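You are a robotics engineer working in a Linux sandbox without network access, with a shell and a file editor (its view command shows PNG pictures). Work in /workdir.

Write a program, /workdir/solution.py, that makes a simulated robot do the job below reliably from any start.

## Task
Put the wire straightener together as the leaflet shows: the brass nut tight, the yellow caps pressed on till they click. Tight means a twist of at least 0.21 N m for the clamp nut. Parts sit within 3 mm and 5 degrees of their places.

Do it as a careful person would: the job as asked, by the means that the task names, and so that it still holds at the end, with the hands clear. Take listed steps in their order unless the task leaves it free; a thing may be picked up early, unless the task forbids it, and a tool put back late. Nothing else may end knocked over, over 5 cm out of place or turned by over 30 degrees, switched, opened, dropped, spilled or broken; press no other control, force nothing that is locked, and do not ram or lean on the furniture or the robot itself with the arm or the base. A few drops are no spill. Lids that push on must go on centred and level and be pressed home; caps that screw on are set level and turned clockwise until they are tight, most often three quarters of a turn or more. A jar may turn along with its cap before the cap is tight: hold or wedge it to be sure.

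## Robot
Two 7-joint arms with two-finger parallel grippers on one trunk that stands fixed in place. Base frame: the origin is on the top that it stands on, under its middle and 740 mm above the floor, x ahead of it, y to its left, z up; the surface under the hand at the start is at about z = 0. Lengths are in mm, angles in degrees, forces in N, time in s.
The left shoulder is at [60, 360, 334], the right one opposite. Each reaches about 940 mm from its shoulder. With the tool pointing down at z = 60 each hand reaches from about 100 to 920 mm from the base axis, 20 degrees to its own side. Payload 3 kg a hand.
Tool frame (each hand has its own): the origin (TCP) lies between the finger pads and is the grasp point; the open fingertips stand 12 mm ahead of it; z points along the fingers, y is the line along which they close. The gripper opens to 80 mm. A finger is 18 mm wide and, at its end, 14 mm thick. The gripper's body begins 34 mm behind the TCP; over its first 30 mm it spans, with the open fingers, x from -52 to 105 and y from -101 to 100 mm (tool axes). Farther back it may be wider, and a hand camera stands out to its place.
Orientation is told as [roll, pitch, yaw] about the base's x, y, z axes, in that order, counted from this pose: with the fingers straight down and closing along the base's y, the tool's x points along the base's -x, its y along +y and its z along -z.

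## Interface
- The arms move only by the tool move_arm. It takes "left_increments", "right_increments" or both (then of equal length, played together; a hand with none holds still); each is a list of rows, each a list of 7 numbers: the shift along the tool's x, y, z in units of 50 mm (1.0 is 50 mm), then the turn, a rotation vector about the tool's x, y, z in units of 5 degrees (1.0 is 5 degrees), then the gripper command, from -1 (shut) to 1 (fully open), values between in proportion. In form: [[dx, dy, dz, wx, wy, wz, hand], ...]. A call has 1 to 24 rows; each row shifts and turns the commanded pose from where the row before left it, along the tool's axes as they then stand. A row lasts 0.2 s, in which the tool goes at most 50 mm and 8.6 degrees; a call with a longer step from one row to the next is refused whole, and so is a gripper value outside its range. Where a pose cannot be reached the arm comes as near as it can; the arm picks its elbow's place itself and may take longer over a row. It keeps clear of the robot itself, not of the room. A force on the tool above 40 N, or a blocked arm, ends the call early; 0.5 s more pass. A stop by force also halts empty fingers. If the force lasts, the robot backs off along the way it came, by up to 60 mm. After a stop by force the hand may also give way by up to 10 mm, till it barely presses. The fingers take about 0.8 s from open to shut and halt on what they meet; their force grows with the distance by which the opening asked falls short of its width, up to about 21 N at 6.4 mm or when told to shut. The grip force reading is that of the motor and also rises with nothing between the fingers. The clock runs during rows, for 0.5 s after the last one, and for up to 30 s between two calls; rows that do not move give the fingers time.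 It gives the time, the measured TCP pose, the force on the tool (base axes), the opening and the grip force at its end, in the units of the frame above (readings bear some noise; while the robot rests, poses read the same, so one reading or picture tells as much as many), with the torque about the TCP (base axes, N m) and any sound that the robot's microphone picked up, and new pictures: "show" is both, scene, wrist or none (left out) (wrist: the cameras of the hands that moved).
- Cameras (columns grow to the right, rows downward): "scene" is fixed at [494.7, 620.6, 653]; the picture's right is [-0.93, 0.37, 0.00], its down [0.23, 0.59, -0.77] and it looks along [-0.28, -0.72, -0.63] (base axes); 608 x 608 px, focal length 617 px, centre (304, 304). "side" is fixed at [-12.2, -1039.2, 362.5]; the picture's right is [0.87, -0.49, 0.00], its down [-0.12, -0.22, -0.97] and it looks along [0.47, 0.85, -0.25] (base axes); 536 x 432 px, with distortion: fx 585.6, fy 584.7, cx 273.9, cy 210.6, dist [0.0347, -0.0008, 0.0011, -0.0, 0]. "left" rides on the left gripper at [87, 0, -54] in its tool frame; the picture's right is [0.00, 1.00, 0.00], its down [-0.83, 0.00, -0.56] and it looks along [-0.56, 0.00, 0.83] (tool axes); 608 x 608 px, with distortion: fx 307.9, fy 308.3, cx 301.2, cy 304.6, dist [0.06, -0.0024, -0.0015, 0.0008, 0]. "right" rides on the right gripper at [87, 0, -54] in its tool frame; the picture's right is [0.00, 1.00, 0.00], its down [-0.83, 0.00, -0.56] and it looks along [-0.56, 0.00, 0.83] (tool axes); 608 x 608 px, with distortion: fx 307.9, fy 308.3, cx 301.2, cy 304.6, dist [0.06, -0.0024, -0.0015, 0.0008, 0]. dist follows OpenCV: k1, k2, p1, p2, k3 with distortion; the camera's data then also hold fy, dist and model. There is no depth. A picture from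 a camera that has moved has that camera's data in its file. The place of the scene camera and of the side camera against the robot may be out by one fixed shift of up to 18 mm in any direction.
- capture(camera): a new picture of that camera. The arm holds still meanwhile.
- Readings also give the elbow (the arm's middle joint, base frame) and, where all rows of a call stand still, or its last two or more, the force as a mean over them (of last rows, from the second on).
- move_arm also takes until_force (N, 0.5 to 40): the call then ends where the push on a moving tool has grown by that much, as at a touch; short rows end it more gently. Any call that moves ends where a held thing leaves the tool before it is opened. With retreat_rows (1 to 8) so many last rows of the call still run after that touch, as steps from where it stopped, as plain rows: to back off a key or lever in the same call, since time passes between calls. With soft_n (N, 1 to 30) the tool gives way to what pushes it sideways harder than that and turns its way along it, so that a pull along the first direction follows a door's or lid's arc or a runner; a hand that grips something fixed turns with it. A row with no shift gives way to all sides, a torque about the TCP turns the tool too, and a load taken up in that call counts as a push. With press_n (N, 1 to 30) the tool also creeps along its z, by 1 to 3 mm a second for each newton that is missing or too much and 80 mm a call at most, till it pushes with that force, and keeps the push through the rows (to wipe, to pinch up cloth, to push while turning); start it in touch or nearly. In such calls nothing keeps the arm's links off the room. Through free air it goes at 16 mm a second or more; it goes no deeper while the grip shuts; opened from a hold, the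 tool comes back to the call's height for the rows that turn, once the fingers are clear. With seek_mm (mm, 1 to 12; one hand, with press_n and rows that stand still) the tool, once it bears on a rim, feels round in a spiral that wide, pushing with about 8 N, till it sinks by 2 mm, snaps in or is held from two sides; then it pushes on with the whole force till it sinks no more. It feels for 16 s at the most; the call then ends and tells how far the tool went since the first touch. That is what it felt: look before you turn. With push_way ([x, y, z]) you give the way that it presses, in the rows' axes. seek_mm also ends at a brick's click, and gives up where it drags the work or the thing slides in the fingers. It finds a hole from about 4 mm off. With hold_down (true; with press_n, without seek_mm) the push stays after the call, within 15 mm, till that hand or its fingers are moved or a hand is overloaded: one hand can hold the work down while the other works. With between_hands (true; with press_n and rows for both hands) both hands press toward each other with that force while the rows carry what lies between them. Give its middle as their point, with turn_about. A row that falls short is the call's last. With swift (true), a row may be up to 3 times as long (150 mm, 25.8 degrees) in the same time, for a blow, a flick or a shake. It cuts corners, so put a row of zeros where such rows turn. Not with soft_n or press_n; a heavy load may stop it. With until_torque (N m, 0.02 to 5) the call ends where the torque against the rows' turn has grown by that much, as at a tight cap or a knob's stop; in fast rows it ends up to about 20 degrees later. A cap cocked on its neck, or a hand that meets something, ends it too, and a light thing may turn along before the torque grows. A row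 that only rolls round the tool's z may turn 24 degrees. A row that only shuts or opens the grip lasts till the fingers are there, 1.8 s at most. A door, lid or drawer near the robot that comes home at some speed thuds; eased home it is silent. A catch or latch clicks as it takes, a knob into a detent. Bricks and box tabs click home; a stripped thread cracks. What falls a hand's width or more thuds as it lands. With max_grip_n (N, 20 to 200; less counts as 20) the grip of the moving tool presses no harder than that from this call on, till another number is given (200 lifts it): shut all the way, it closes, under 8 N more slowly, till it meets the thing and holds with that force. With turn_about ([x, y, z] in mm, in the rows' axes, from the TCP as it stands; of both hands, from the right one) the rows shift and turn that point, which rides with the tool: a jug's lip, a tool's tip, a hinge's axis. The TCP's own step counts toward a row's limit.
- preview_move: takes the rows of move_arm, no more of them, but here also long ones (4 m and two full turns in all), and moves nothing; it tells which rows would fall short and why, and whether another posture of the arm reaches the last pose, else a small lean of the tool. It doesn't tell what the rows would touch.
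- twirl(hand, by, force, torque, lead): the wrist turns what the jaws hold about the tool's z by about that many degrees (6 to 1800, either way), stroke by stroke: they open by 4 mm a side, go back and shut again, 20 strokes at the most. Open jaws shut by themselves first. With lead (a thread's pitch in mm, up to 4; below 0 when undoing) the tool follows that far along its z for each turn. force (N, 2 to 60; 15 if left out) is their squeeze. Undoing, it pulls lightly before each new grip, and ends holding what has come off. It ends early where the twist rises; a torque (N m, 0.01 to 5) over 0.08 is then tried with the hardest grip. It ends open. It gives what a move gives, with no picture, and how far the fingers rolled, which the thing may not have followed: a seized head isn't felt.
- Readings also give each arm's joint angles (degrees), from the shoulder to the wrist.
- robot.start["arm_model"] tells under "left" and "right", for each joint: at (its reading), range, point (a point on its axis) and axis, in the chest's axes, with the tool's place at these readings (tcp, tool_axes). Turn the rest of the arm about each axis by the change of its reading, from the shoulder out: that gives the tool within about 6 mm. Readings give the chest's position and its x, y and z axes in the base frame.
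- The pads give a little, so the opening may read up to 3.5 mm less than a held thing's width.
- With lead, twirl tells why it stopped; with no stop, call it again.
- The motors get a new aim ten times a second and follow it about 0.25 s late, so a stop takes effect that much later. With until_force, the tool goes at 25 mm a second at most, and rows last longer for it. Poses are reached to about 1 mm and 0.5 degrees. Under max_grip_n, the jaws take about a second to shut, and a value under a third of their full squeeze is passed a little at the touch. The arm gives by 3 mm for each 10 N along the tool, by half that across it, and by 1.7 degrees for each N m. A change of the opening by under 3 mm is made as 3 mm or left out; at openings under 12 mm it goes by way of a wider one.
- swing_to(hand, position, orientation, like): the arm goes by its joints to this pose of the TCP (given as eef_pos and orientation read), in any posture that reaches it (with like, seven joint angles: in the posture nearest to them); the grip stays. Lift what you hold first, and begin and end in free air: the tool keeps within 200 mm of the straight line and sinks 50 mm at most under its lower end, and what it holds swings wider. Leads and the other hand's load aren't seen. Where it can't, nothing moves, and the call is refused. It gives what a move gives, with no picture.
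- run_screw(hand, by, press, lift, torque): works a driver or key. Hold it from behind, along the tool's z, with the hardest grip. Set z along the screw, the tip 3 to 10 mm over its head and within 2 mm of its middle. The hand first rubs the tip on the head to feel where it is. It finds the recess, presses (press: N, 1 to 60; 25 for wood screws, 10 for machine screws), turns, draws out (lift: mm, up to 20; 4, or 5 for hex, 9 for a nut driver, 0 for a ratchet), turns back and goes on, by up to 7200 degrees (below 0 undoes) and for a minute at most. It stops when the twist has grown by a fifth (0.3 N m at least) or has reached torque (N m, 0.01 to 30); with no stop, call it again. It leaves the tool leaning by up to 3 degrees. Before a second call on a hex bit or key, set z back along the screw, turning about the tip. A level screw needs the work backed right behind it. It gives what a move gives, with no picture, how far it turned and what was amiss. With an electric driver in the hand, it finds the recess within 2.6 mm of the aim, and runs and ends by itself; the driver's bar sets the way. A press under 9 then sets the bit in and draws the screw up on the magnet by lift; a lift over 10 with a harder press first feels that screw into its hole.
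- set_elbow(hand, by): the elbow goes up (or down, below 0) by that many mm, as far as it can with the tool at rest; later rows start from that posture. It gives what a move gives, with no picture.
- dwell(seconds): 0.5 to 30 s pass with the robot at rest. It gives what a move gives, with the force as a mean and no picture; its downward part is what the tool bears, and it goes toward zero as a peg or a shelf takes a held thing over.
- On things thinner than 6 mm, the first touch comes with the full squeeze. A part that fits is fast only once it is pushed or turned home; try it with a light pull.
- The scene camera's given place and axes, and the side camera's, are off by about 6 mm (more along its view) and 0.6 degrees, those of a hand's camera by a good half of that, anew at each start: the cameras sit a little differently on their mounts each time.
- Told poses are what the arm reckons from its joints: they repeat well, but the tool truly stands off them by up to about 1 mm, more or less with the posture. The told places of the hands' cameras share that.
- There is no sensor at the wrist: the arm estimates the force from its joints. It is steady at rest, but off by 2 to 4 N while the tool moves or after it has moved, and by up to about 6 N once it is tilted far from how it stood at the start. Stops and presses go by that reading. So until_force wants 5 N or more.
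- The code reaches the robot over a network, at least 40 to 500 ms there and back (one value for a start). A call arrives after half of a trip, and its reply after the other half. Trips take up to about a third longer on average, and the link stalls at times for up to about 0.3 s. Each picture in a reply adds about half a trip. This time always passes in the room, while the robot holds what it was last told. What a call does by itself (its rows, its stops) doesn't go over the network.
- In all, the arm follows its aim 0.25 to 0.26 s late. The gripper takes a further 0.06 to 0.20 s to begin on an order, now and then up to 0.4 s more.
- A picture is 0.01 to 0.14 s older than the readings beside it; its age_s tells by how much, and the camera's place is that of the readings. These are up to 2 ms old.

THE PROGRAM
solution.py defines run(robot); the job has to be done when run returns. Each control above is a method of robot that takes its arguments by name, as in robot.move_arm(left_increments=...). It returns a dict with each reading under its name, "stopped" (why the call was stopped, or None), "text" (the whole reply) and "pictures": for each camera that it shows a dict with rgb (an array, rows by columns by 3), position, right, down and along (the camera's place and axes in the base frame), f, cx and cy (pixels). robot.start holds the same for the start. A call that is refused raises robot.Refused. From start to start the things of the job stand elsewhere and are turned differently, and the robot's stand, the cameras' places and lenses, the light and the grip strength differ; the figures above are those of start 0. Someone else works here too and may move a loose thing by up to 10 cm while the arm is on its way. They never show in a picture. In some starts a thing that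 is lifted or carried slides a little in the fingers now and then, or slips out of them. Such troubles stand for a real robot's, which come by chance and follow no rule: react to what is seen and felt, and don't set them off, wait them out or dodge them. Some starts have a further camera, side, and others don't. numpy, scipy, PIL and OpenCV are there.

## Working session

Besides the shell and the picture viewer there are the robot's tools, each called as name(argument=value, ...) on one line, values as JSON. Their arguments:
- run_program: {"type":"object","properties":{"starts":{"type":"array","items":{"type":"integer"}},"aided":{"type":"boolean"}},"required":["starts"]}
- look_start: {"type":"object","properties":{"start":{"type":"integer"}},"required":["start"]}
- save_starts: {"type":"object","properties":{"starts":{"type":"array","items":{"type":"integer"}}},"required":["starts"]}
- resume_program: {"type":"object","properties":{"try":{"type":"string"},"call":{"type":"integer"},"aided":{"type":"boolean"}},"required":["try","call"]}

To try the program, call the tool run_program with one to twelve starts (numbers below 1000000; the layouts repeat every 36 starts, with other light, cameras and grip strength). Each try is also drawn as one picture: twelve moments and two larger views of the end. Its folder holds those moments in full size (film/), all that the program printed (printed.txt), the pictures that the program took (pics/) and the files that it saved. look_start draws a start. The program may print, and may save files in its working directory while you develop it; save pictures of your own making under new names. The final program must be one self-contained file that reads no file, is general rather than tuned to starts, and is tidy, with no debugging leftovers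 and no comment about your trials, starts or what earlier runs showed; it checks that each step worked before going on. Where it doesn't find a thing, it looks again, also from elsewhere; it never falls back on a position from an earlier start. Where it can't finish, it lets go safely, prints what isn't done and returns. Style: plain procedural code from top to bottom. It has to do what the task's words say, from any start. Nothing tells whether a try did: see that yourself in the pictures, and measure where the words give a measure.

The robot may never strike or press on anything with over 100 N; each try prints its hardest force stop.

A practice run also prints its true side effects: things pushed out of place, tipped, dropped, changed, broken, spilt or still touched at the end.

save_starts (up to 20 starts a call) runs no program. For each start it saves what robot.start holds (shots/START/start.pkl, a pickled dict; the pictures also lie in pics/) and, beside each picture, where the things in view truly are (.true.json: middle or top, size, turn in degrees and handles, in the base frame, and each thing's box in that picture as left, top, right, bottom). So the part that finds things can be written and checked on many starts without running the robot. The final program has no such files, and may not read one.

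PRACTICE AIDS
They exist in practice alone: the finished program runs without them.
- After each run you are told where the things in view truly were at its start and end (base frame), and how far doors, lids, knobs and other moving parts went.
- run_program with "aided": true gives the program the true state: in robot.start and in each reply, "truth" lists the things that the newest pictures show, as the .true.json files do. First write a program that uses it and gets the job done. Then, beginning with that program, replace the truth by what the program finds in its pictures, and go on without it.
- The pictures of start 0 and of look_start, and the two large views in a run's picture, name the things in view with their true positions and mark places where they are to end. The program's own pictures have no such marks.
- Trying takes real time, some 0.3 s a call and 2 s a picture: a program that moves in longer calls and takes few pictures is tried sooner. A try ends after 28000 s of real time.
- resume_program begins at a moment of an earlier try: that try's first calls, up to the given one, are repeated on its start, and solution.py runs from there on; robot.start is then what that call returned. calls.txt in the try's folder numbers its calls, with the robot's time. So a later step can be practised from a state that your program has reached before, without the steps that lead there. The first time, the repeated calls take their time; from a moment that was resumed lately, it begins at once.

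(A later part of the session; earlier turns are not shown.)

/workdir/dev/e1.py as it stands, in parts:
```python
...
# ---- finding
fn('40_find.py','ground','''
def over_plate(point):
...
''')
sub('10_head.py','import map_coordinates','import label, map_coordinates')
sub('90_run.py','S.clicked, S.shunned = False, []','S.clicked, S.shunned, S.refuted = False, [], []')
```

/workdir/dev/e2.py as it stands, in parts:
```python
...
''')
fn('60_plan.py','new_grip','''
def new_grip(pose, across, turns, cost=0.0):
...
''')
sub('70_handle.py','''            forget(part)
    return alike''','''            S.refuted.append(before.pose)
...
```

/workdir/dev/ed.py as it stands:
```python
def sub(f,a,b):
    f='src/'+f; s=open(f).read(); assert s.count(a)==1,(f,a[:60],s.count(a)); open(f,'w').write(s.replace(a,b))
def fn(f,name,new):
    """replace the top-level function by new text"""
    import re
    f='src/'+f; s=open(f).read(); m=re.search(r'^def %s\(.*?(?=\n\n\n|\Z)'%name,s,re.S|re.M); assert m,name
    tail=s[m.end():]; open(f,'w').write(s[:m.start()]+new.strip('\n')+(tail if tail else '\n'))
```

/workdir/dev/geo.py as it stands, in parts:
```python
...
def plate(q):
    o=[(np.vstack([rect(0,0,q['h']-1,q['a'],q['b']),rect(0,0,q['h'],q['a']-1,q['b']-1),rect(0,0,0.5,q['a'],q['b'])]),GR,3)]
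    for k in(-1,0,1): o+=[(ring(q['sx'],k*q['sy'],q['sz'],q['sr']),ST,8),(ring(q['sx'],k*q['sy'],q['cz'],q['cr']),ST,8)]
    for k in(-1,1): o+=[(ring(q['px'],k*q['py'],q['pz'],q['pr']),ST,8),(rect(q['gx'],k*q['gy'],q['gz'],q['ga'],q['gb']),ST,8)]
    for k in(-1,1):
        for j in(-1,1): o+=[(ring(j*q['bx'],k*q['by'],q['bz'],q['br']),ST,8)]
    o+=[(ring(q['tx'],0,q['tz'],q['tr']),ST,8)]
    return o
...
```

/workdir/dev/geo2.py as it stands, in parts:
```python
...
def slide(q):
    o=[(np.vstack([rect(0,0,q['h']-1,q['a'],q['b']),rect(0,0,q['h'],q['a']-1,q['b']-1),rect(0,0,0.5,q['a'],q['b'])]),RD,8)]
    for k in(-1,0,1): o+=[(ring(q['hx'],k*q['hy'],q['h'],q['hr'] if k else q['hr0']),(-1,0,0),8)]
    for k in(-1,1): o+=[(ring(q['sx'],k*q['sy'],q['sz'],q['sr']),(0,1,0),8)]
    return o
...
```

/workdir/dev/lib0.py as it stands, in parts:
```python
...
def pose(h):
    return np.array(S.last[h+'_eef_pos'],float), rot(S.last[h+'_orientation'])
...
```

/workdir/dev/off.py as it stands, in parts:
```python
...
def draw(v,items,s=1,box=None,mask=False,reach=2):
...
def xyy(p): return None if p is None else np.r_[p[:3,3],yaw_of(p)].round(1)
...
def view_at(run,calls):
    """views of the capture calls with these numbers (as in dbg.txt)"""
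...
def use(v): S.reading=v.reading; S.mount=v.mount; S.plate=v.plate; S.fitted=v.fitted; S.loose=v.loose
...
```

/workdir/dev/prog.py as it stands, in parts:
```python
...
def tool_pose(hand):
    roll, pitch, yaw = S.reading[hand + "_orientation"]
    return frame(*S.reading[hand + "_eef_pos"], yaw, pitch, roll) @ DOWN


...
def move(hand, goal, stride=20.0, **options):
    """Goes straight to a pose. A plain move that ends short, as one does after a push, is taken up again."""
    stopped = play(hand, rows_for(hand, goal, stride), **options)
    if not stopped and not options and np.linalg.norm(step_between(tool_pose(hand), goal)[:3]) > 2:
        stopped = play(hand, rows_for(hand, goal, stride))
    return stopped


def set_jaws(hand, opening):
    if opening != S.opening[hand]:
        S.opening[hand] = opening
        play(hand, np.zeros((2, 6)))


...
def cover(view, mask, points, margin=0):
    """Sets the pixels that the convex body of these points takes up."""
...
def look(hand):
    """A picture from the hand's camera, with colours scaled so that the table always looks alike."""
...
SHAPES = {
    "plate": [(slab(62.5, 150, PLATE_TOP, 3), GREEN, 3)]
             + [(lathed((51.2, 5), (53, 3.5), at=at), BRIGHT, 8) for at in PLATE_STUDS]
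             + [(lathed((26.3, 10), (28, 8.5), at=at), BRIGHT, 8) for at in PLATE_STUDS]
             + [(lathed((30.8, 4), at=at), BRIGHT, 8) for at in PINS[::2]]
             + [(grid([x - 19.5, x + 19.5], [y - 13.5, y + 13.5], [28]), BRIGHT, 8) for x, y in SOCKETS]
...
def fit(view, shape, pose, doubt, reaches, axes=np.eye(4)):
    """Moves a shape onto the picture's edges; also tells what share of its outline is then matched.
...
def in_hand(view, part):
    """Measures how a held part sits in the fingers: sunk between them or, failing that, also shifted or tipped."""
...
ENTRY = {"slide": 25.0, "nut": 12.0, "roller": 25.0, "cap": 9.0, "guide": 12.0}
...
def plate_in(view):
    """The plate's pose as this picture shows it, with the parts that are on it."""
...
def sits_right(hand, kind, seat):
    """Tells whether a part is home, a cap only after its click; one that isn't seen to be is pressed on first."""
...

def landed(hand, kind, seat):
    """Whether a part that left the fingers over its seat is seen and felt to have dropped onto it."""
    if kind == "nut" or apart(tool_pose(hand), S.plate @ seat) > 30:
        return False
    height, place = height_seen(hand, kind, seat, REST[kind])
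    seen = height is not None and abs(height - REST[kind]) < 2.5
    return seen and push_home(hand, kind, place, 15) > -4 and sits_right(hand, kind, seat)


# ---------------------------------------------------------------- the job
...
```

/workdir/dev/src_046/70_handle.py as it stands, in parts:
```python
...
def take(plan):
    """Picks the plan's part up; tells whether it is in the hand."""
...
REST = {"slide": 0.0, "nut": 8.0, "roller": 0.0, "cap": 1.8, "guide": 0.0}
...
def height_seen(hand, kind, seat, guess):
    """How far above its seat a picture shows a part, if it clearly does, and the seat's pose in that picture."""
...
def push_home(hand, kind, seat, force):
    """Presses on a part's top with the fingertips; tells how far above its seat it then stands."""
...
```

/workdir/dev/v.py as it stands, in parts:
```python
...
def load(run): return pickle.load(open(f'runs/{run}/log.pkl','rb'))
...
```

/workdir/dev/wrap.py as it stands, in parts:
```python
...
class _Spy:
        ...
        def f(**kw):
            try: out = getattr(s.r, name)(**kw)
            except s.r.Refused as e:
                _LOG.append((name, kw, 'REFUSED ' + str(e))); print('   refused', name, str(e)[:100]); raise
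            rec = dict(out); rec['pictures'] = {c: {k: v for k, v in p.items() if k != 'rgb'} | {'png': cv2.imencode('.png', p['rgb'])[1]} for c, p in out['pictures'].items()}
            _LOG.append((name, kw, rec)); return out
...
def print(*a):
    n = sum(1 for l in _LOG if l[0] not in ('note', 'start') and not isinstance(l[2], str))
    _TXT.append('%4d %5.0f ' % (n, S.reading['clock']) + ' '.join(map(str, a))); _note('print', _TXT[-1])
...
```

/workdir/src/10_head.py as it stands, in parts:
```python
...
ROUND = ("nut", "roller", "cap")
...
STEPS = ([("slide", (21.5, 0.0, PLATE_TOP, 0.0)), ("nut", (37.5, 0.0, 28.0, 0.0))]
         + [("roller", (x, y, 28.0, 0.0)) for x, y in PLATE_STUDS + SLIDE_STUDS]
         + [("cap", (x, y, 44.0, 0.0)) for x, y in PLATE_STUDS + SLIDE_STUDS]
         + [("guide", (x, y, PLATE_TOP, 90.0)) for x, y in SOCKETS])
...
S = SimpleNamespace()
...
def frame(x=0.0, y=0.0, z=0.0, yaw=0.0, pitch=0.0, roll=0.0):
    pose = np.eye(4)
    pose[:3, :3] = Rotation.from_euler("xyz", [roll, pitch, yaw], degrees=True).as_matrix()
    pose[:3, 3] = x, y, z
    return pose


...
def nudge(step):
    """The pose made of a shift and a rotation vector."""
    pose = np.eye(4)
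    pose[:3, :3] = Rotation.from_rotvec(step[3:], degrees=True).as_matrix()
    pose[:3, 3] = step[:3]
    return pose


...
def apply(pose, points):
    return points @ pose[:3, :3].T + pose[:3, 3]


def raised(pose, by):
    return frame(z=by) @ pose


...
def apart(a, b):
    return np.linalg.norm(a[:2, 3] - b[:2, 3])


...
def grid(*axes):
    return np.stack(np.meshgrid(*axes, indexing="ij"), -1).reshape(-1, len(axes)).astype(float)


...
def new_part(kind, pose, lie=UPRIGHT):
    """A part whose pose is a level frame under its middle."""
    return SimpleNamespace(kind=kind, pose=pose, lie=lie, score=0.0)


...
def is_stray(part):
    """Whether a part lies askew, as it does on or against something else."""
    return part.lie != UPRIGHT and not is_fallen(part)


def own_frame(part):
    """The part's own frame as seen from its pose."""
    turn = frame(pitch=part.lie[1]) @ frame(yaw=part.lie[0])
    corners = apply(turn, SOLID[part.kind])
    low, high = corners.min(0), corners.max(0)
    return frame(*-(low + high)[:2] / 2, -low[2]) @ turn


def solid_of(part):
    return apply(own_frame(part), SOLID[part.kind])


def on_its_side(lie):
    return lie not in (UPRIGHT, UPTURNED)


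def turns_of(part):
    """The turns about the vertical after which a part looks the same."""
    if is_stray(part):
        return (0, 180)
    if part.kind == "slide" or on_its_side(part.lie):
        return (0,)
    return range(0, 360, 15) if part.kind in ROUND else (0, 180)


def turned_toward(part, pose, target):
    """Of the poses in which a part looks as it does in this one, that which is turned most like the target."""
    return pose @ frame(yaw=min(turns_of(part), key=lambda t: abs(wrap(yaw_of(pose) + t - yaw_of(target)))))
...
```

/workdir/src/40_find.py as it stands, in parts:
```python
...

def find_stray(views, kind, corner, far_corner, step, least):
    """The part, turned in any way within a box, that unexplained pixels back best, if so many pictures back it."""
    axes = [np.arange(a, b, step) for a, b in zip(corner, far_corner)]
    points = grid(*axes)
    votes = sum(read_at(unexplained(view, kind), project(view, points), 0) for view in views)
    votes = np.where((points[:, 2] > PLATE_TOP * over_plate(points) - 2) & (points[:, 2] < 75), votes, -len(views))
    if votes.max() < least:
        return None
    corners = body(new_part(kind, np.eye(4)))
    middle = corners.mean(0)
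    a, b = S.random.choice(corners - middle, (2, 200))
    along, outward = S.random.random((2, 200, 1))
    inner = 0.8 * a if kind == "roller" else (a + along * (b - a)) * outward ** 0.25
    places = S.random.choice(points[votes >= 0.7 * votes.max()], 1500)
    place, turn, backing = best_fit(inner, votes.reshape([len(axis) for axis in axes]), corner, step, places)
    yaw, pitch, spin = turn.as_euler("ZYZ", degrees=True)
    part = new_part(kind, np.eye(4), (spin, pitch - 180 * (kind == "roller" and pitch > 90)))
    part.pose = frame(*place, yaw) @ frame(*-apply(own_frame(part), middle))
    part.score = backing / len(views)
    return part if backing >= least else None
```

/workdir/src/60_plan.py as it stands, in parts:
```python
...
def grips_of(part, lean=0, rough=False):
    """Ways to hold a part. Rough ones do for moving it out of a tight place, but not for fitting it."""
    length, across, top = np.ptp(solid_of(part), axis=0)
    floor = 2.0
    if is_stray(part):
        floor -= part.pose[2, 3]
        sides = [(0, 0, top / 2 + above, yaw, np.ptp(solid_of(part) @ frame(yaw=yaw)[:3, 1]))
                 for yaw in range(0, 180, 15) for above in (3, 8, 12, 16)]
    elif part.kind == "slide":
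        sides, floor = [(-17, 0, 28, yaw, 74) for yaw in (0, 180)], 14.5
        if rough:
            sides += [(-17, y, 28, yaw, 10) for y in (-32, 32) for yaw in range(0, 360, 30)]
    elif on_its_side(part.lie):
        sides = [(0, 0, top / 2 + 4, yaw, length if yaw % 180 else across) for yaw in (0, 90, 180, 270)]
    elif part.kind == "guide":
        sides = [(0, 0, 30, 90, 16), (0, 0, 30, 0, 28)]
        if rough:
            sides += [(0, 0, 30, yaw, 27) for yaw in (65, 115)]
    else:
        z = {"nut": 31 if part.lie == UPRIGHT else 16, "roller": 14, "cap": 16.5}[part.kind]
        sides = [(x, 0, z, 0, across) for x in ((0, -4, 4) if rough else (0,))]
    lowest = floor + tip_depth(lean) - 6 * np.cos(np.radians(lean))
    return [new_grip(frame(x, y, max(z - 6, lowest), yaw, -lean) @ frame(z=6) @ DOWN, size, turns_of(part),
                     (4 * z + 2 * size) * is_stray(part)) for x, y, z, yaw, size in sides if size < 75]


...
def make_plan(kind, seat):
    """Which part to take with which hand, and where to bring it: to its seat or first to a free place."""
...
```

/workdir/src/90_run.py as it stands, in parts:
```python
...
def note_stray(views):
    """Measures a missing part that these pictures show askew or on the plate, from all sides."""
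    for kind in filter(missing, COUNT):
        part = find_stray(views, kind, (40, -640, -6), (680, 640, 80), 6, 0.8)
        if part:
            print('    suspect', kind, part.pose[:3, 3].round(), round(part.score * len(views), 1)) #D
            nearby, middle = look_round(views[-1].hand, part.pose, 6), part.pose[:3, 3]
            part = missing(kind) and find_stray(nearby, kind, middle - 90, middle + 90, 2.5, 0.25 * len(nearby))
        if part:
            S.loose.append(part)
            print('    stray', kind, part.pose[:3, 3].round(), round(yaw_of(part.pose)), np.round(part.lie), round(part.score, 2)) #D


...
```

View /tmp/a.png

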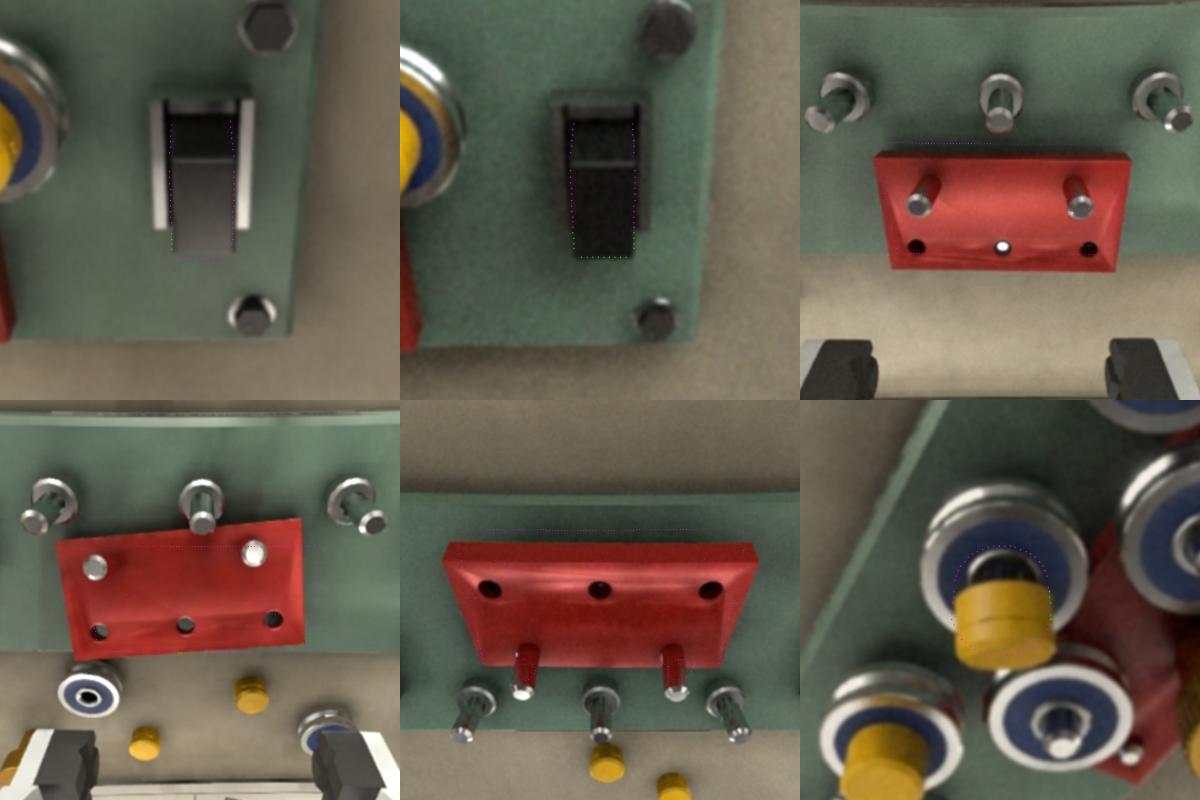

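```bash
cd /workdir && cat > /tmp/e5.py <<'EOF'
import sys; sys.path.insert(0,'dev')
from ed import sub, fn
fn('70_handle.py','landed','''
def landed(hand, kind, seat):
    """Whether a part that left the fingers over its seat has dropped onto it. A guide hardly shows in its socket."""
    if kind == "nut" or apart(tool_pose(hand), S.plate @ seat) > 30:
        return False
    height, place = height_seen(hand, kind, seat, REST[kind])
    likely = kind == "guide" or (height is not None and abs(height - REST[kind]) < 3)
    return likely and abs(push_home(hand, kind, place, 15)) < 4 and sits_right(hand, kind, seat)
''')
sub('10_head.py','''    if is_stray(part):
        return (0, 180)
    if part.kind == "slide" or on_its_side(part.lie):
        return (0,)
    return range(0, 360, 15) if part.kind in ROUND else (0, 180)''','''    if part.kind == "slide" or (on_its_side(part.lie) and not is_stray(part)):
        return (0,)
    return range(0, 360, 15) if part.kind in ROUND and not is_stray(part) else (0, 180)''')
sub('60_plan.py','''    if is_stray(part):
        floor -= part.pose[2, 3]
        sides = [(0, 0, top / 2 + above, yaw, np.ptp(solid_of(part) @ frame(yaw=yaw)[:3, 1]))
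                 for yaw in range(0, 180, 15) for above in (3, 8, 12, 16)]
    elif part.kind == "slide":
        sides, floor = [(-17, 0, 28, yaw, 74) for yaw in (0, 180)], 14.5
        if rough:
            sides += [(-17, y, 28, yaw, 10) for y in (-32, 32) for yaw in range(0, 360, 30)]
''','''    if part.kind == "slide":
        studs = apply(own_frame(part), grid([-17], [-32, 32], [31 if is_stray(part) else 28]))
        floor = studs[:, 2].min() - 13.5
        sides = [] if is_stray(part) else [(*studs.mean(0), yaw, 74) for yaw in (0, 180)]
        if rough:
            sides += [(*stud, yaw, 10) for stud in studs for yaw in range(0, 360, 30)]
    elif is_stray(part):
        floor -= part.pose[2, 3]
        sides = [(0, 0, top / 2 + above, yaw, np.ptp(solid_of(part) @ frame(yaw=yaw)[:3, 1]))
                 for yaw in range(0, 180, 15) for above in (3, 8, 12, 16)]
''')
sub('40_find.py','''def find_stray(views, kind, corner, far_corner, step, least):''','''def part_askew(kind, pose):
    """The part whose own frame has this pose."""
    _, pitch, spin = Rotation.from_matrix(pose[:3, :3]).as_euler("ZYZ", degrees=True)
    part = new_part(kind, pose, (spin, pitch))
    part.pose = pose @ np.linalg.inv(own_frame(part))
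    return part


def studs_up(views, slide):
    """Measures a slide that lies askew by its edges, which also tell on which side its studs are."""
    middle = slide.pose @ own_frame(slide) @ frame(z=6)
    starts = [middle @ frame(pitch=180 * (middle[2, 2] < 0)) @ frame(z=-6, yaw=yaw) for yaw in (0, 180)]
    fits = [fit(view, SHAPES["slide"], start, [3, 3, 3, 4, 4, 3], [12, 7, 4, 2]) for view in views for start in starts]
    print('    studs up', [(round(f[1], 2), (f[0] @ [-17, 32, 31, 1])[:3].round(1).tolist()) for f in fits]) #D
    return part_askew("slide", max(fits, key=lambda f: f[1])[0])


def find_stray(views, kind, corner, far_corner, step, least):''')
sub('40_find.py','''    yaw, pitch, spin = turn.as_euler("ZYZ", degrees=True)
    part = new_part(kind, np.eye(4), (spin, pitch - 180 * (kind == "roller" and pitch > 90)))
    part.pose = frame(*place, yaw) @ frame(*-apply(own_frame(part), middle))
    part.score = backing / len(views)
    return part if backing >= least else None''','''    pose = nudge(np.r_[place, turn.as_rotvec(degrees=True)])
    part = part_askew(kind, pose @ frame(pitch=180 * (kind == "roller" and pose[2, 2] < 0)) @ frame(*-middle))
    part.score = backing / len(views)
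    return part if backing >= least else None''')
sub('90_run.py','''            S.loose.append(part)
''','''            S.loose.append(studs_up(nearby, part) if kind == "slide" else part)
''')
EOF
python3 /tmp/e5.py && python3 dev/build.py && cat > dev/t41.py <<'EOF'
from off import *
ims=[]
for run,a,b in (('051_start74',153,183),('051_start57',128,158),('051_start79',126,156)):
    L=load(run); n=0; cs=[]
    for name,kw,r in L[1:]:
        if name=='note' or isinstance(r,str): continue
        n+=1
        if name=='capture' and a<n<=b: cs.append(n)
    V=view_at(run,cs); use(V[-1]); S.loose=[p for p in S.loose if p.kind!='slide']
    m=(S.plate@[21.5,0,20,1])[:3]
    p=find_stray(V,'slide',m-90,m+90,2.5,0.25*len(V)); print(run,xyy(p.pose),np.round(p.lie),p.score)
    q=studs_up(V,p); print(xyy(q.pose),np.round(q.lie), q.pose[2,:3])
    S.loose.append(q); t=time.time(); S.wariness=2; S.whim=0; S.shunned=[]
    plan=make_plan('slide',frame(*STEPS[0][1])); print(plan and (plan.hand,plan.part.kind,plan.cost,plan.take.line[0][:3,3],plan.take.opening,plan.put.line[0][:3,3]),time.time()-t)
    for v in V[:2]:
        use(v); ims.append(draw(v,[('slide',q.pose@own_frame(q))],s=2,box=100))
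cv2.imwrite('/tmp/a.png',np.vstack([np.hstack(ims[0::2]),np.hstack(ims[1::2])])[...,::-1])
EOF
export OMP_NUM_THREADS=1; python3 dev/t41.py
```

```text
051_start74 [343.9  50.8  19.6 176.5] [-177.   15.] 0.8973005704810201
    studs up [(np.float64(0.92), [323.8, 82.0, 55.2]), (np.float64(0.64), [357.4, 18.1, 58.3]), (np.float64(0.96), [323.6, 82.0, 55.7]), (np.float64(0.61), [363.6, 18.3, 56.3]), (np.float64(0.9), [323.6, 82.5, 56.0]), (np.float64(0.67), [357.5, 18.4, 59.1]), (np.float64(0.87), [324.0, 82.1, 55.6]), (np.float64(0.66), [354.2, 12.1, 54.8]), (np.float64(0.84), [323.6, 82.5, 55.7]), (np.float64(0.65), [357.7, 18.6, 58.8]), (np.float64(0.82), [324.4, 81.9, 54.8]), (np.float64(0.7), [358.5, 16.8, 57.4])]
[ 343.9   50.5   21.5 -170.8] [171.   8.] [-0.  0.  1.]
('left', 'slide', np.float64(316.7000101351216), array([323.8 ,  18.02,  54.36]), 34.0, array([ 103.89, -132.52,   32.82])) 1.7647647857666016
051_start57 [332.8 141.6  13.3   5. ] [-180.  158.] 0.7732119875427158
    studs up [(np.float64(0.65), [341.5, 110.4, 61.7]), (np.float64(0.94), [303.7, 171.0, 49.1]), (np.float64(0.66), [341.2, 110.4, 61.6]), (np.float64(0.95), [303.4, 170.9, 49.1]), (np.float64(0.68), [341.8, 110.5, 61.8]), (np.float64(0.93), [304.0, 171.1, 49.3]), (np.float64(0.68), [341.8, 110.5, 61.4]), (np.float64(0.9), [304.0, 171.2, 49.0]), (np.float64(0.68), [341.4, 110.3, 61.5]), (np.float64(0.92), [303.7, 170.9, 49.2]), (np.float64(0.66), [341.5, 109.2, 60.7]), (np.float64(0.9), [303.6, 170.4, 47.9])]
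[ 331.5  141.5   15.6 -174. ] [180.  22.] [ 0. -0.  1.]
('right', 'slide', np.float64(338.5750909876519), array([309.78, 107.17,  48.91]), 34.0, array([225.24, -48.12,  33.3 ])) 1.542473316192627
051_start79 [344.1  50.7  13.9  -2.7] [177. 160.] 0.8358510952267691
    studs up [(np.float64(0.65), [352.2, 19.1, 62.7]), (np.float64(0.92), [320.0, 82.8, 51.2]), (np.float64(0.67), [354.5, 18.5, 61.4]), (np.float64(0.91), [319.8, 82.3, 50.5]), (np.float64(0.68), [353.0, 19.1, 62.9]), (np.float64(0.91), [320.4, 82.8, 51.7]), (np.float64(0.69), [353.2, 18.8, 62.3]), (np.float64(0.87), [320.6, 82.3, 51.3]), (np.float64(0.66), [352.8, 18.6, 62.6]), (np.float64(0.92), [320.2, 82.3, 51.4]), (np.float64(0.66), [352.6, 20.0, 62.4]), (np.float64(0.78), [319.8, 82.2, 51.0])]
[344.   50.1  17.9 177.4] [-177.   17.] [-0.  0.  1.]
('right', 'slide', np.float64(385.2897219185926), array([320.24,  82.31,  51.44]), 34.0, array([191.11, -74.8 ,  33.52])) 1.7000625133514404
```

```bash
cd /workdir && cat > /tmp/e6.py <<'EOF'
import sys; sys.path.insert(0,'dev')
from ed import sub, fn
fn('10_head.py','turns_of','''
def turns_of(part):
    """The turns about the vertical after which a part looks the same."""
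    if part.kind == "slide":
        return (0,)
    if on_its_side(part.lie):
        return (0, 180) if is_stray(part) else (0,)
    return range(0, 360, 15) if part.kind in ROUND else (0, 180)
''')
sub('40_find.py',"print('    studs up', [(round(f[1], 2), (f[0] @ [-17, 32, 31, 1])[:3].round(1).tolist()) for f in fits]) #D","print('    studs up', np.round([f[1] for f in fits], 2)) #D")
EOF
python3 /tmp/e6.py; cat > dev/x6.py <<'EOF'
_lower=lower_onto
_R=[]; _DONE=[]
def lower_onto(part, seat):
    if not _R: _R.append(np.random.default_rng(int(abs(S.plate[0,3]*1000))))
    r=_R[0]; hand=part.hand; n=len(S.fitted); k=_DONE.count(n); _DONE.append(n)
    if not (k<2 and n==0 or k==0 and (part.kind=='guide' or r.random()<0.2)):
        return _lower(part, seat)
    view=look(hand); in_hand(view,part)
    cover(view, view.hidden, apply(view.tool @ np.linalg.inv(part.grip), solid_of(part)), 4)
    goal=plate_in(view) @ seat @ part.grip; up=ENTRY[part.kind]+3+r.uniform(0,14)
    off=r.normal(0,(2,12)[k] if n==0 else 1.5,2)
    if k: up=55
    move(hand,frame(*off)@raised(goal,up),12)
    print('  DROP',part.kind,round(up),off.round())
    set_jaws(hand,min(80,part.width+6)); move(hand,raised(tool_pose(hand),25)); set_jaws(hand,0)
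    return False
EOF
python3 dev/build.py dbg dev/x6.py
```

```text
(no output)
```

run_program(starts=[57,74,76,77,79,72])

```text
start 57: the program ran to its end; ended at 2197 s after 1383 calls; force stops 1, the hardest at 40 N; side effects: none; picture: runs/052_start57/film.png
truly, at the start (base frame, mm): roller slide middle [452.0, -309.0, 19.0], turned -172.0 degrees; grooved roller middle [459.0, 323.0, 8.0], turned -86.0 degrees; grooved roller middle [255.0, 402.0, 8.0], turned 68.0 degrees; grooved roller middle [462.0, 242.0, 8.0], turned -180.0 degrees; grooved roller middle [422.0, 78.0, 8.0], turned 85.0 degrees; grooved roller middle [264.0, 580.0, 8.0], turned -13.0 degrees; wire guide middle [197.0, 187.0, 17.0], turned 49.0 degrees; wire guide middle [410.0, 546.0, 17.0], turned 47.0 degrees; clamp nut middle [481.0, 29.0, 18.0], turned 16.0 degrees; stud cap middle [294.0, -144.0, 8.0], turned 69.0 degrees; stud cap middle [377.0, -187.0, 8.0], turned -14.0 degrees; stud cap middle [478.0, 111.0, 8.0], turned 56.0 degrees; stud cap middle [427.0, 185.0, 8.0], turned -58.0 degrees; stud cap middle [215.0, 133.0, 8.0], turned -31.0 degrees; leaflet middle [630.0, 85.0, 133.0], turned -87.0 degrees
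truly, at the end (base frame, mm): roller slide middle [344.0, 150.0, 35.0], turned -90.0 degrees; grooved roller middle [291.0, 150.0, 36.0], turned -101.0 degrees; grooved roller middle [327.0, 118.0, 36.0], turned 8.0 degrees; grooved roller middle [291.0, 86.0, 36.0], turned -150.0 degrees; grooved roller middle [291.0, 214.0, 36.0], turned -156.0 degrees; grooved roller middle [327.0, 182.0, 36.0], turned -58.0 degrees; wire guide middle [321.0, -60.0, 17.0], turned 0.0 degrees; wire guide middle [309.0, 38.0, 35.0], turned -90.0 degrees; clamp nut middle [360.0, 150.0, 46.0], turned 50.0 degrees; stud cap middle [327.0, 182.0, 52.0], turned 99.0 degrees; stud cap middle [327.0, 118.0, 52.0], turned 16.0 degrees; stud cap middle [291.0, 86.0, 52.0], turned 86.0 degrees; stud cap middle [291.0, 150.0, 52.0], turned 2.0 degrees; stud cap middle [291.0, 214.0, 52.0], turned -174.0 degrees
1382  2196 Not done: the guide could not be fitted; 2 parts are not in place. real 1640 s, cpu 163 s

start 74: the program ran to its end; ended at 1212 s after 825 calls; force stops 0; side effects: none; picture: runs/052_start74/film.png
truly, at the start (base frame, mm): roller slide middle [276.0, -403.0, 19.0], turned -33.0 degrees; grooved roller middle [301.0, 245.0, 8.0], turned -139.0 degrees; grooved roller middle [259.0, 448.0, 8.0], turned 167.0 degrees; grooved roller middle [457.0, 359.0, 8.0], turned -23.0 degrees; grooved roller middle [449.0, 221.0, 8.0], turned -158.0 degrees; grooved roller middle [213.0, 162.0, 8.0], turned -70.0 degrees; wire guide middle [419.0, 494.0, 17.0], turned 115.0 degrees; wire guide middle [265.0, 386.0, 17.0], turned 105.0 degrees; clamp nut middle [243.0, -151.0, 18.0], turned -87.0 degrees; stud cap middle [160.0, -247.0, 8.0],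 turned 150.0 degrees; stud cap middle [423.0, -97.0, 8.0], turned -64.0 degrees; stud cap middle [434.0, -179.0, 8.0], turned -74.0 degrees; stud cap middle [264.0, -279.0, 8.0], turned -8.0 degrees; stud cap middle [211.0, -25.0, 8.0], turned -141.0 degrees; leaflet middle [643.0, 128.0, 133.0], turned -90.0 degrees; leaflet middle [921.0, 50.0, 133.0], turned 90.0 degrees
truly, at the end (base frame, mm): roller slide middle [344.0, 50.0, 35.0], turned -90.0 degrees; grooved roller middle [291.0, 114.0, 36.0], turned -93.0 degrees; grooved roller middle [327.0, 82.0, 36.0], turned 91.0 degrees; grooved roller middle [291.0, 50.0, 36.0], turned -38.0 degrees; grooved roller middle [291.0, -14.0, 36.0], turned 97.0 degrees; grooved roller middle [326.0, 18.0, 36.0], turned -100.0 degrees; wire guide middle [309.0, -62.0, 35.0], turned 90.0 degrees; wire guide middle [265.0, 386.0, 17.0], turned 105.0 degrees; clamp nut middle [360.0, 50.0, 46.0], turned -99.0 degrees; stud cap middle [327.0, 82.0, 52.0], turned -164.0 degrees; stud cap middle [291.0, 50.0, 52.0], turned -78.0 degrees; stud cap middle [291.0, -14.0, 52.0], turned -74.0 degrees; stud cap middle [327.0, 18.0, 52.0], turned -9.0 degrees; stud cap middle [291.0, 114.0, 52.0], turned -142.0 degrees
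 825  1212 Not done: the guide could not be fitted; 2 parts are not in place. real 988 s, cpu 88 s

start 76: the program ran to its end; ended at 1822 s after 1157 calls; force stops 0; side effects: none; picture: runs/052_start76/film.png
truly, at the start (base frame, mm): roller slide middle [298.0, -389.0, 19.0], turned -111.0 degrees; grooved roller middle [230.0, 86.0, 8.0], turned -128.0 degrees; grooved roller middle [424.0, 58.0, 8.0], turned -19.0 degrees; grooved roller middle [174.0, 245.0, 8.0], turned 139.0 degrees; grooved roller middle [370.0, 130.0, 8.0], turned 164.0 degrees; grooved roller middle [511.0, 188.0, 8.0], turned -68.0 degrees; wire guide middle [363.0, 40.0, 17.0], turned -130.0 degrees; wire guide middle [272.0, 218.0, 17.0], turned 144.0 degrees; clamp nut middle [482.0, -544.0, 18.0], turned -136.0 degrees; stud cap middle [172.0, -168.0, 8.0], turned -26.0 degrees; stud cap middle [466.0, -412.0, 8.0], turned -26.0 degrees; stud cap middle [171.0, -217.0, 8.0], turned 24.0 degrees; stud cap middle [404.0, -142.0, 8.0], turned 80.0 degrees; stud cap middle [443.0, -92.0, 8.0], turned 151.0 degrees; leaflet middle [612.0, -132.0, 133.0], turned -89.0 degrees
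truly, at the end (base frame, mm): roller slide middle [344.0, -150.0, 35.0], turned -90.0 degrees; grooved roller middle [327.0, -182.0, 36.0], turned 154.0 degrees; grooved roller middle [291.0, -150.0, 36.0], turned -5.0 degrees; grooved roller middle [327.0, -118.0, 36.0], turned -5.0 degrees; grooved roller middle [291.0, -86.0, 36.0], turned 143.0 degrees; grooved roller middle [291.0, -214.0, 36.0], turned -173.0 degrees; wire guide middle [309.0, -268.0, 33.0], turned -90.0 degrees; wire guide middle [309.0, -32.0, 33.0], turned 90.0 degrees; clamp nut middle [360.0, -150.0, 46.0], turned -105.0 degrees; stud cap middle [291.0, -150.0, 52.0], turned 19.0 degrees; stud cap middle [327.0, -118.0, 52.0], turned -27.0 degrees; stud cap middle [327.0, -182.0, 52.0], turned 55.0 degrees; stud cap middle [291.0, -86.0, 52.0], turned 19.0 degrees; stud cap middle [291.0, -214.0, 52.0], turned 92.0 degrees
1157  1822 The wire straightener is assembled. real 1370 s, cpu 143 s

start 77: the program ran to its end; ended at 1626 s after 1075 calls; force stops 0; side effects: none; picture: runs/052_start77/film.png
truly, at the start (base frame, mm): roller slide middle [593.0, -212.0, 19.0], turned 122.0 degrees; grooved roller middle [117.0, 193.0, 8.0], turned 177.0 degrees; grooved roller middle [360.0, 397.0, 8.0], turned 165.0 degrees; grooved roller middle [342.0, 248.0, 8.0], turned 1.0 degrees; grooved roller middle [419.0, 122.0, 8.0], turned 62.0 degrees; grooved roller middle [416.0, 56.0, 8.0], turned -81.0 degrees; wire guide middle [197.0, 161.0, 17.0], turned 160.0 degrees; wire guide middle [286.0, 327.0, 17.0], turned 106.0 degrees; clamp nut middle [226.0, -58.0, 18.0], turned 149.0 degrees; stud cap middle [105.0, -177.0, 8.0], turned 144.0 degrees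; stud cap middle [245.0, -308.0, 8.0], turned -148.0 degrees; stud cap middle [390.0, -425.0, 8.0], turned 166.0 degrees; stud cap middle [319.0, -207.0, 8.0], turned -154.0 degrees; stud cap middle [410.0, -33.0, 8.0], turned -27.0 degrees; leaflet middle [606.0, 92.0, 133.0], turned -79.0 degrees; leaflet middle [921.0, 50.0, 133.0], turned 90.0 degrees
truly, at the end (base frame, mm): roller slide middle [344.0, 50.0, 35.0], turned -90.0 degrees; grooved roller middle [327.0, 82.0, 36.0], turned 117.0 degrees; grooved roller middle [327.0, 18.0, 36.0], turned 165.0 degrees; grooved roller middle [291.0, -14.0, 36.0], turned 1.0 degrees; grooved roller middle [291.0, 50.0, 36.0], turned 85.0 degrees; grooved roller middle [291.0, 114.0, 36.0], turned -172.0 degrees; wire guide middle [309.0, -74.0, 35.0], turned 90.0 degrees; wire guide middle [286.0, 327.0, 17.0], turned 106.0 degrees; clamp nut middle [360.0, 50.0, 46.0], turned 80.0 degrees; stud cap middle [327.0, 82.0, 52.0], turned -141.0 degrees; stud cap middle [291.0, 50.0, 52.0], turned -73.0 degrees; stud cap middle [291.0, 114.0, 52.0], turned -119.0 degrees; stud cap middle [291.0, -14.0, 52.0], turned -139.0 degrees; stud cap middle [327.0, 18.0, 52.0], turned 42.0 degrees
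1074  1626 Not done: the guide could not be fitted; 2 parts are not in place. real 1277 s, cpu 132 s

start 79: the program ran to its end; ended at 1132 s after 717 calls; force stops 0; side effects: none; picture: runs/052_start79/film.png
truly, at the start (base frame, mm): roller slide middle [239.0, -258.0, 19.0], turned -64.0 degrees; grooved roller middle [477.0, 212.0, 8.0], turned 100.0 degrees; grooved roller middle [202.0, 303.0, 8.0], turned 45.0 degrees; grooved roller middle [305.0, 414.0, 8.0], turned -157.0 degrees; grooved roller middle [356.0, 270.0, 8.0], turned 31.0 degrees; grooved roller middle [422.0, 396.0, 8.0], turned 94.0 degrees; wire guide middle [274.0, 350.0, 17.0], turned 168.0 degrees; wire guide middle [476.0, 304.0, 17.0], turned 26.0 degrees; clamp nut middle [455.0, -120.0, 18.0], turned -123.0 degrees; stud cap middle [199.0, 0.0, 8.0], turned -34.0 degrees; stud cap middle [469.0, -250.0, 8.0], turned -122.0 degrees; stud cap middle [396.0, -194.0, 8.0], turned 30.0 degrees; stud cap middle [226.0, 46.0, 8.0], turned -76.0 degrees; stud cap middle [346.0, -302.0, 8.0], turned -74.0 degrees; leaflet middle [624.0, 64.0, 133.0], turned -92.0 degrees; leaflet middle [921.0, 50.0, 133.0], turned 90.0 degrees
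truly, at the end (base frame, mm): roller slide middle [344.0, 50.0, 35.0], turned -90.0 degrees; grooved roller middle [291.0, 50.0, 36.0], turned 99.0 degrees; grooved roller middle [327.0, 82.0, 36.0], turned -15.0 degrees; grooved roller middle [327.0, 18.0, 36.0], turned -171.0 degrees; grooved roller middle [291.0, -14.0, 36.0], turned -19.0 degrees; grooved roller middle [291.0, 114.0, 36.0], turned 34.0 degrees; wire guide middle [309.0, 168.0, 33.0], turned -90.0 degrees; wire guide middle [309.0, -68.0, 33.0], turned 91.0 degrees; clamp nut middle [360.0, 50.0, 46.0], turned -167.0 degrees; stud cap middle [291.0, 114.0, 52.0], turned -20.0 degrees; stud cap middle [291.0, -14.0, 52.0], turned -79.0 degrees; stud cap middle [327.0, 18.0, 52.0], turned 60.0 degrees; stud cap middle [291.0, 50.0, 52.0], turned -31.0 degrees; stud cap middle [327.0, 82.0, 52.0], turned -56.0 degrees
 714  1132 The wire straightener is assembled. real 931 s, cpu 57 s

start 72: the program ran to its end; ended at 2778 s after 1787 calls; force stops 0; side effects: none; picture: runs/052_start72/film.png
truly, at the start (base frame, mm): roller slide middle [430.0, -232.0, 19.0], turned 74.0 degrees; grooved roller middle [537.0, 161.0, 8.0], turned 81.0 degrees; grooved roller middle [331.0, 87.0, 8.0], turned 162.0 degrees; grooved roller middle [193.0, 83.0, 8.0], turned 0.0 degrees; grooved roller middle [422.0, -111.0, 8.0], turned -137.0 degrees; grooved roller middle [100.0, 224.0, 8.0], turned 165.0 degrees; wire guide middle [473.0, 61.0, 17.0], turned 113.0 degrees; wire guide middle [416.0, 129.0, 17.0], turned -56.0 degrees; clamp nut middle [539.0, -542.0, 18.0], turned 120.0 degrees; stud cap middle [255.0, -291.0, 8.0], turned 123.0 degrees; stud cap middle [254.0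, -469.0, 8.0], turned -88.0 degrees; stud cap middle [402.0, -352.0, 8.0], turned -22.0 degrees; stud cap middle [335.0, -403.0, 8.0], turned 162.0 degrees; stud cap middle [218.0, -191.0, 8.0], turned 41.0 degrees; leaflet middle [616.0, -140.0, 133.0], turned -91.0 degrees
truly, at the end (base frame, mm): roller slide middle [344.0, -100.0, 35.0], turned -90.0 degrees; grooved roller middle [291.0, -164.0, 36.0], turned -9.0 degrees; grooved roller middle [291.0, -36.0, 36.0], turned -19.0 degrees; grooved roller middle [327.0, -132.0, 36.0], turned -76.0 degrees; grooved roller middle [291.0, -100.0, 36.0], turned -137.0 degrees; grooved roller middle [327.0, -68.0, 36.0], turned -27.0 degrees; wire guide middle [309.0, 12.0, 35.0], turned 90.0 degrees; wire guide middle [309.0, -218.0, 33.0], turned -89.0 degrees; clamp nut middle [360.0, -100.0, 46.0], turned -104.0 degrees; stud cap middle [291.0, -100.0, 52.0], turned -176.0 degrees; stud cap middle [327.0, -132.0, 52.0], turned 17.0 degrees; stud cap middle [291.0, -164.0, 52.0], turned -23.0 degrees; stud cap middle [327.0, -68.0, 52.0], turned -93.0 degrees; stud cap middle [291.0, -36.0, 52.0], turned -4.0 degrees
1786  2778 Not done: the guide could not be fitted; 1 parts are not in place. real 2000 s, cpu 221 s
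```

```bash
cd /workdir; for s in 57 74 77 72; do echo == $s; grep -A14 "DROP guide" runs/052_start$s/dbg.txt | grep -v "plate " | cut -c1-130 | head -32; done
```

```text
== 57
1011  1640   DROP guide 20 [-1. -4.]
1016  1647   LOST guide [310.  33. 108.] 0.0
1020  1651     seen guide 0.33 [ 0.   0.  -2.1]
1024  1658     pushed guide 15 -5.7 [-3.8, 1.0, 5.9]
1054  1697     looked round 6 {'guide': 1}
1054  1697     suspect guide [310. 138.  17.] 1.3
1085  1738     looked round 6 {'guide': 1}
1085  1738     stray guide [312. 163.  19.] 91 [-62.  99.] 0.26
1085  1738   plan guide (0, 0) right 186 [197. 186.   0.] lean 0 w 16 40 z 30 [320. -60.]
1093  1762     relocate guide (0, 0) 1.0 [ 0.4 -0.1 -0.1 -1. ]
1095  1765     relocate guide (0, 0) 1.0 [ 0.2  0.2 -0.2 -0.4]
1097  1769     grip 15.2 40.7
1101  1775     in hand 0.97 [ 0.  -0.1  0.2 -0.  -0.  -0. ] 15.2
1103  1780       ! stopped in row 6 (right hand): the force on the tool changed by as much as was asked; the commanded pose now l 
== 74
 734  1086   DROP guide 21 [-1. -1.]
 739  1092   LOST guide [310. -66. 108.] 0.0
 743  1096     seen guide 0.0 [0. 0. 0.]
 748  1104     pushed guide 15 -2.5 [-1.3, 7.1, 13.5]
 752  1107     seen guide 0.0 [-0. -0.  0.]
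 757  1115     pushed guide 15 -3.1 [-0.7, 6.4, 14.0]
 792  1153     looked round 6 {'guide': 1}
 792  1153     suspect guide [300. -38.  17.] 1.9
 822  1187     looked round 6 {'guide': 1}
 822  1187     stray guide [313.  20.  13.] 104 [110.  61.] 0.3
 822  1187   no plan
 822  1187   no plan
 825  1212 Not done: the guide could not be fitted; 2 parts are not in place.
== 77
 996  1513   DROP guide 21 [-0.  1.]
1001  1519   LOST guide [309. -68. 108.] 0.0
1005  1523     seen guide 0.48 [-0.1  0.1 -9.6]
1009  1529     pushed guide 15 -4.5 [-0.9, -0.3, 7.9]
1041  1565     looked round 6 {'guide': 1}
1041  1565     suspect guide [302.  48.  23.] 1.6
1071  1602     looked round 6 {'guide': 1}
1071  1602     stray guide [309.  83.  14.] -102 [57. 95.] 0.32
1071  1602   no plan
1071  1602   no plan
1074  1626 Not done: the guide could not be fitted; 2 parts are not in place.
== 72
1546  2430   DROP guide 19 [-0. -0.]
1551  2438   LOST guide [ 308. -217.  108.] 0.0
1555  2442     seen guide 0.78 [ 0.1  0.  -0.4]
1560  2452     pushed guide 15 -0.1 [-0.9, 3.4, 14.2]
1564  2455     seen guide 0.8 [ 0.2  0.1 -0.3]
1564  2455   plan guide (0, 0) left 21 [471.  61.   0.] lean 0 w 16 40 z 30 
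1569  2462     relocate guide (0, 0) 0.84 [-0.2  0.3 -0.  -0.5]
1571  2465     relocate guide (0, 0) 0.98 [-0.4 -0.3 -0.4  0.8]
1573  2469     grip 15.2 45.1
1576  2473     in hand 0.96 [-0.   0.4 -0.  -0.   0.   0. ] 15.2
1577  2476   DROP guide 27 [-0.  1.]
1582  2482   LOST guide [310.  18. 108.] 0.0
1586  2486     seen guide 0.0 [0. 0. 0.]
1591  2496     pushed guide 15 -3.6 [-0.6, -4.0, 14.6]
1595  2499     seen guide 0.01 [ 0.1 -0.   3.6]
1599  2506     pushed guide 15 -4.7 [0.4, -2.2, 6.0]
1633  2549     looked round 6 {'guide': 1}
1633  2549     suspect guide [308.   2.  16.] 1.7
1663  2589     looked round 6 {'guide': 1}
1753  2710     looked round 6 {'guide': 1}
1753  2710     suspect guide [ 304. -129.   23.] 4.4
1783  2750     looked round 6 {'guide': 1}
1783  2750     stray guide [306. -72.  16.] 52 [-179.   88.] 0.33
```

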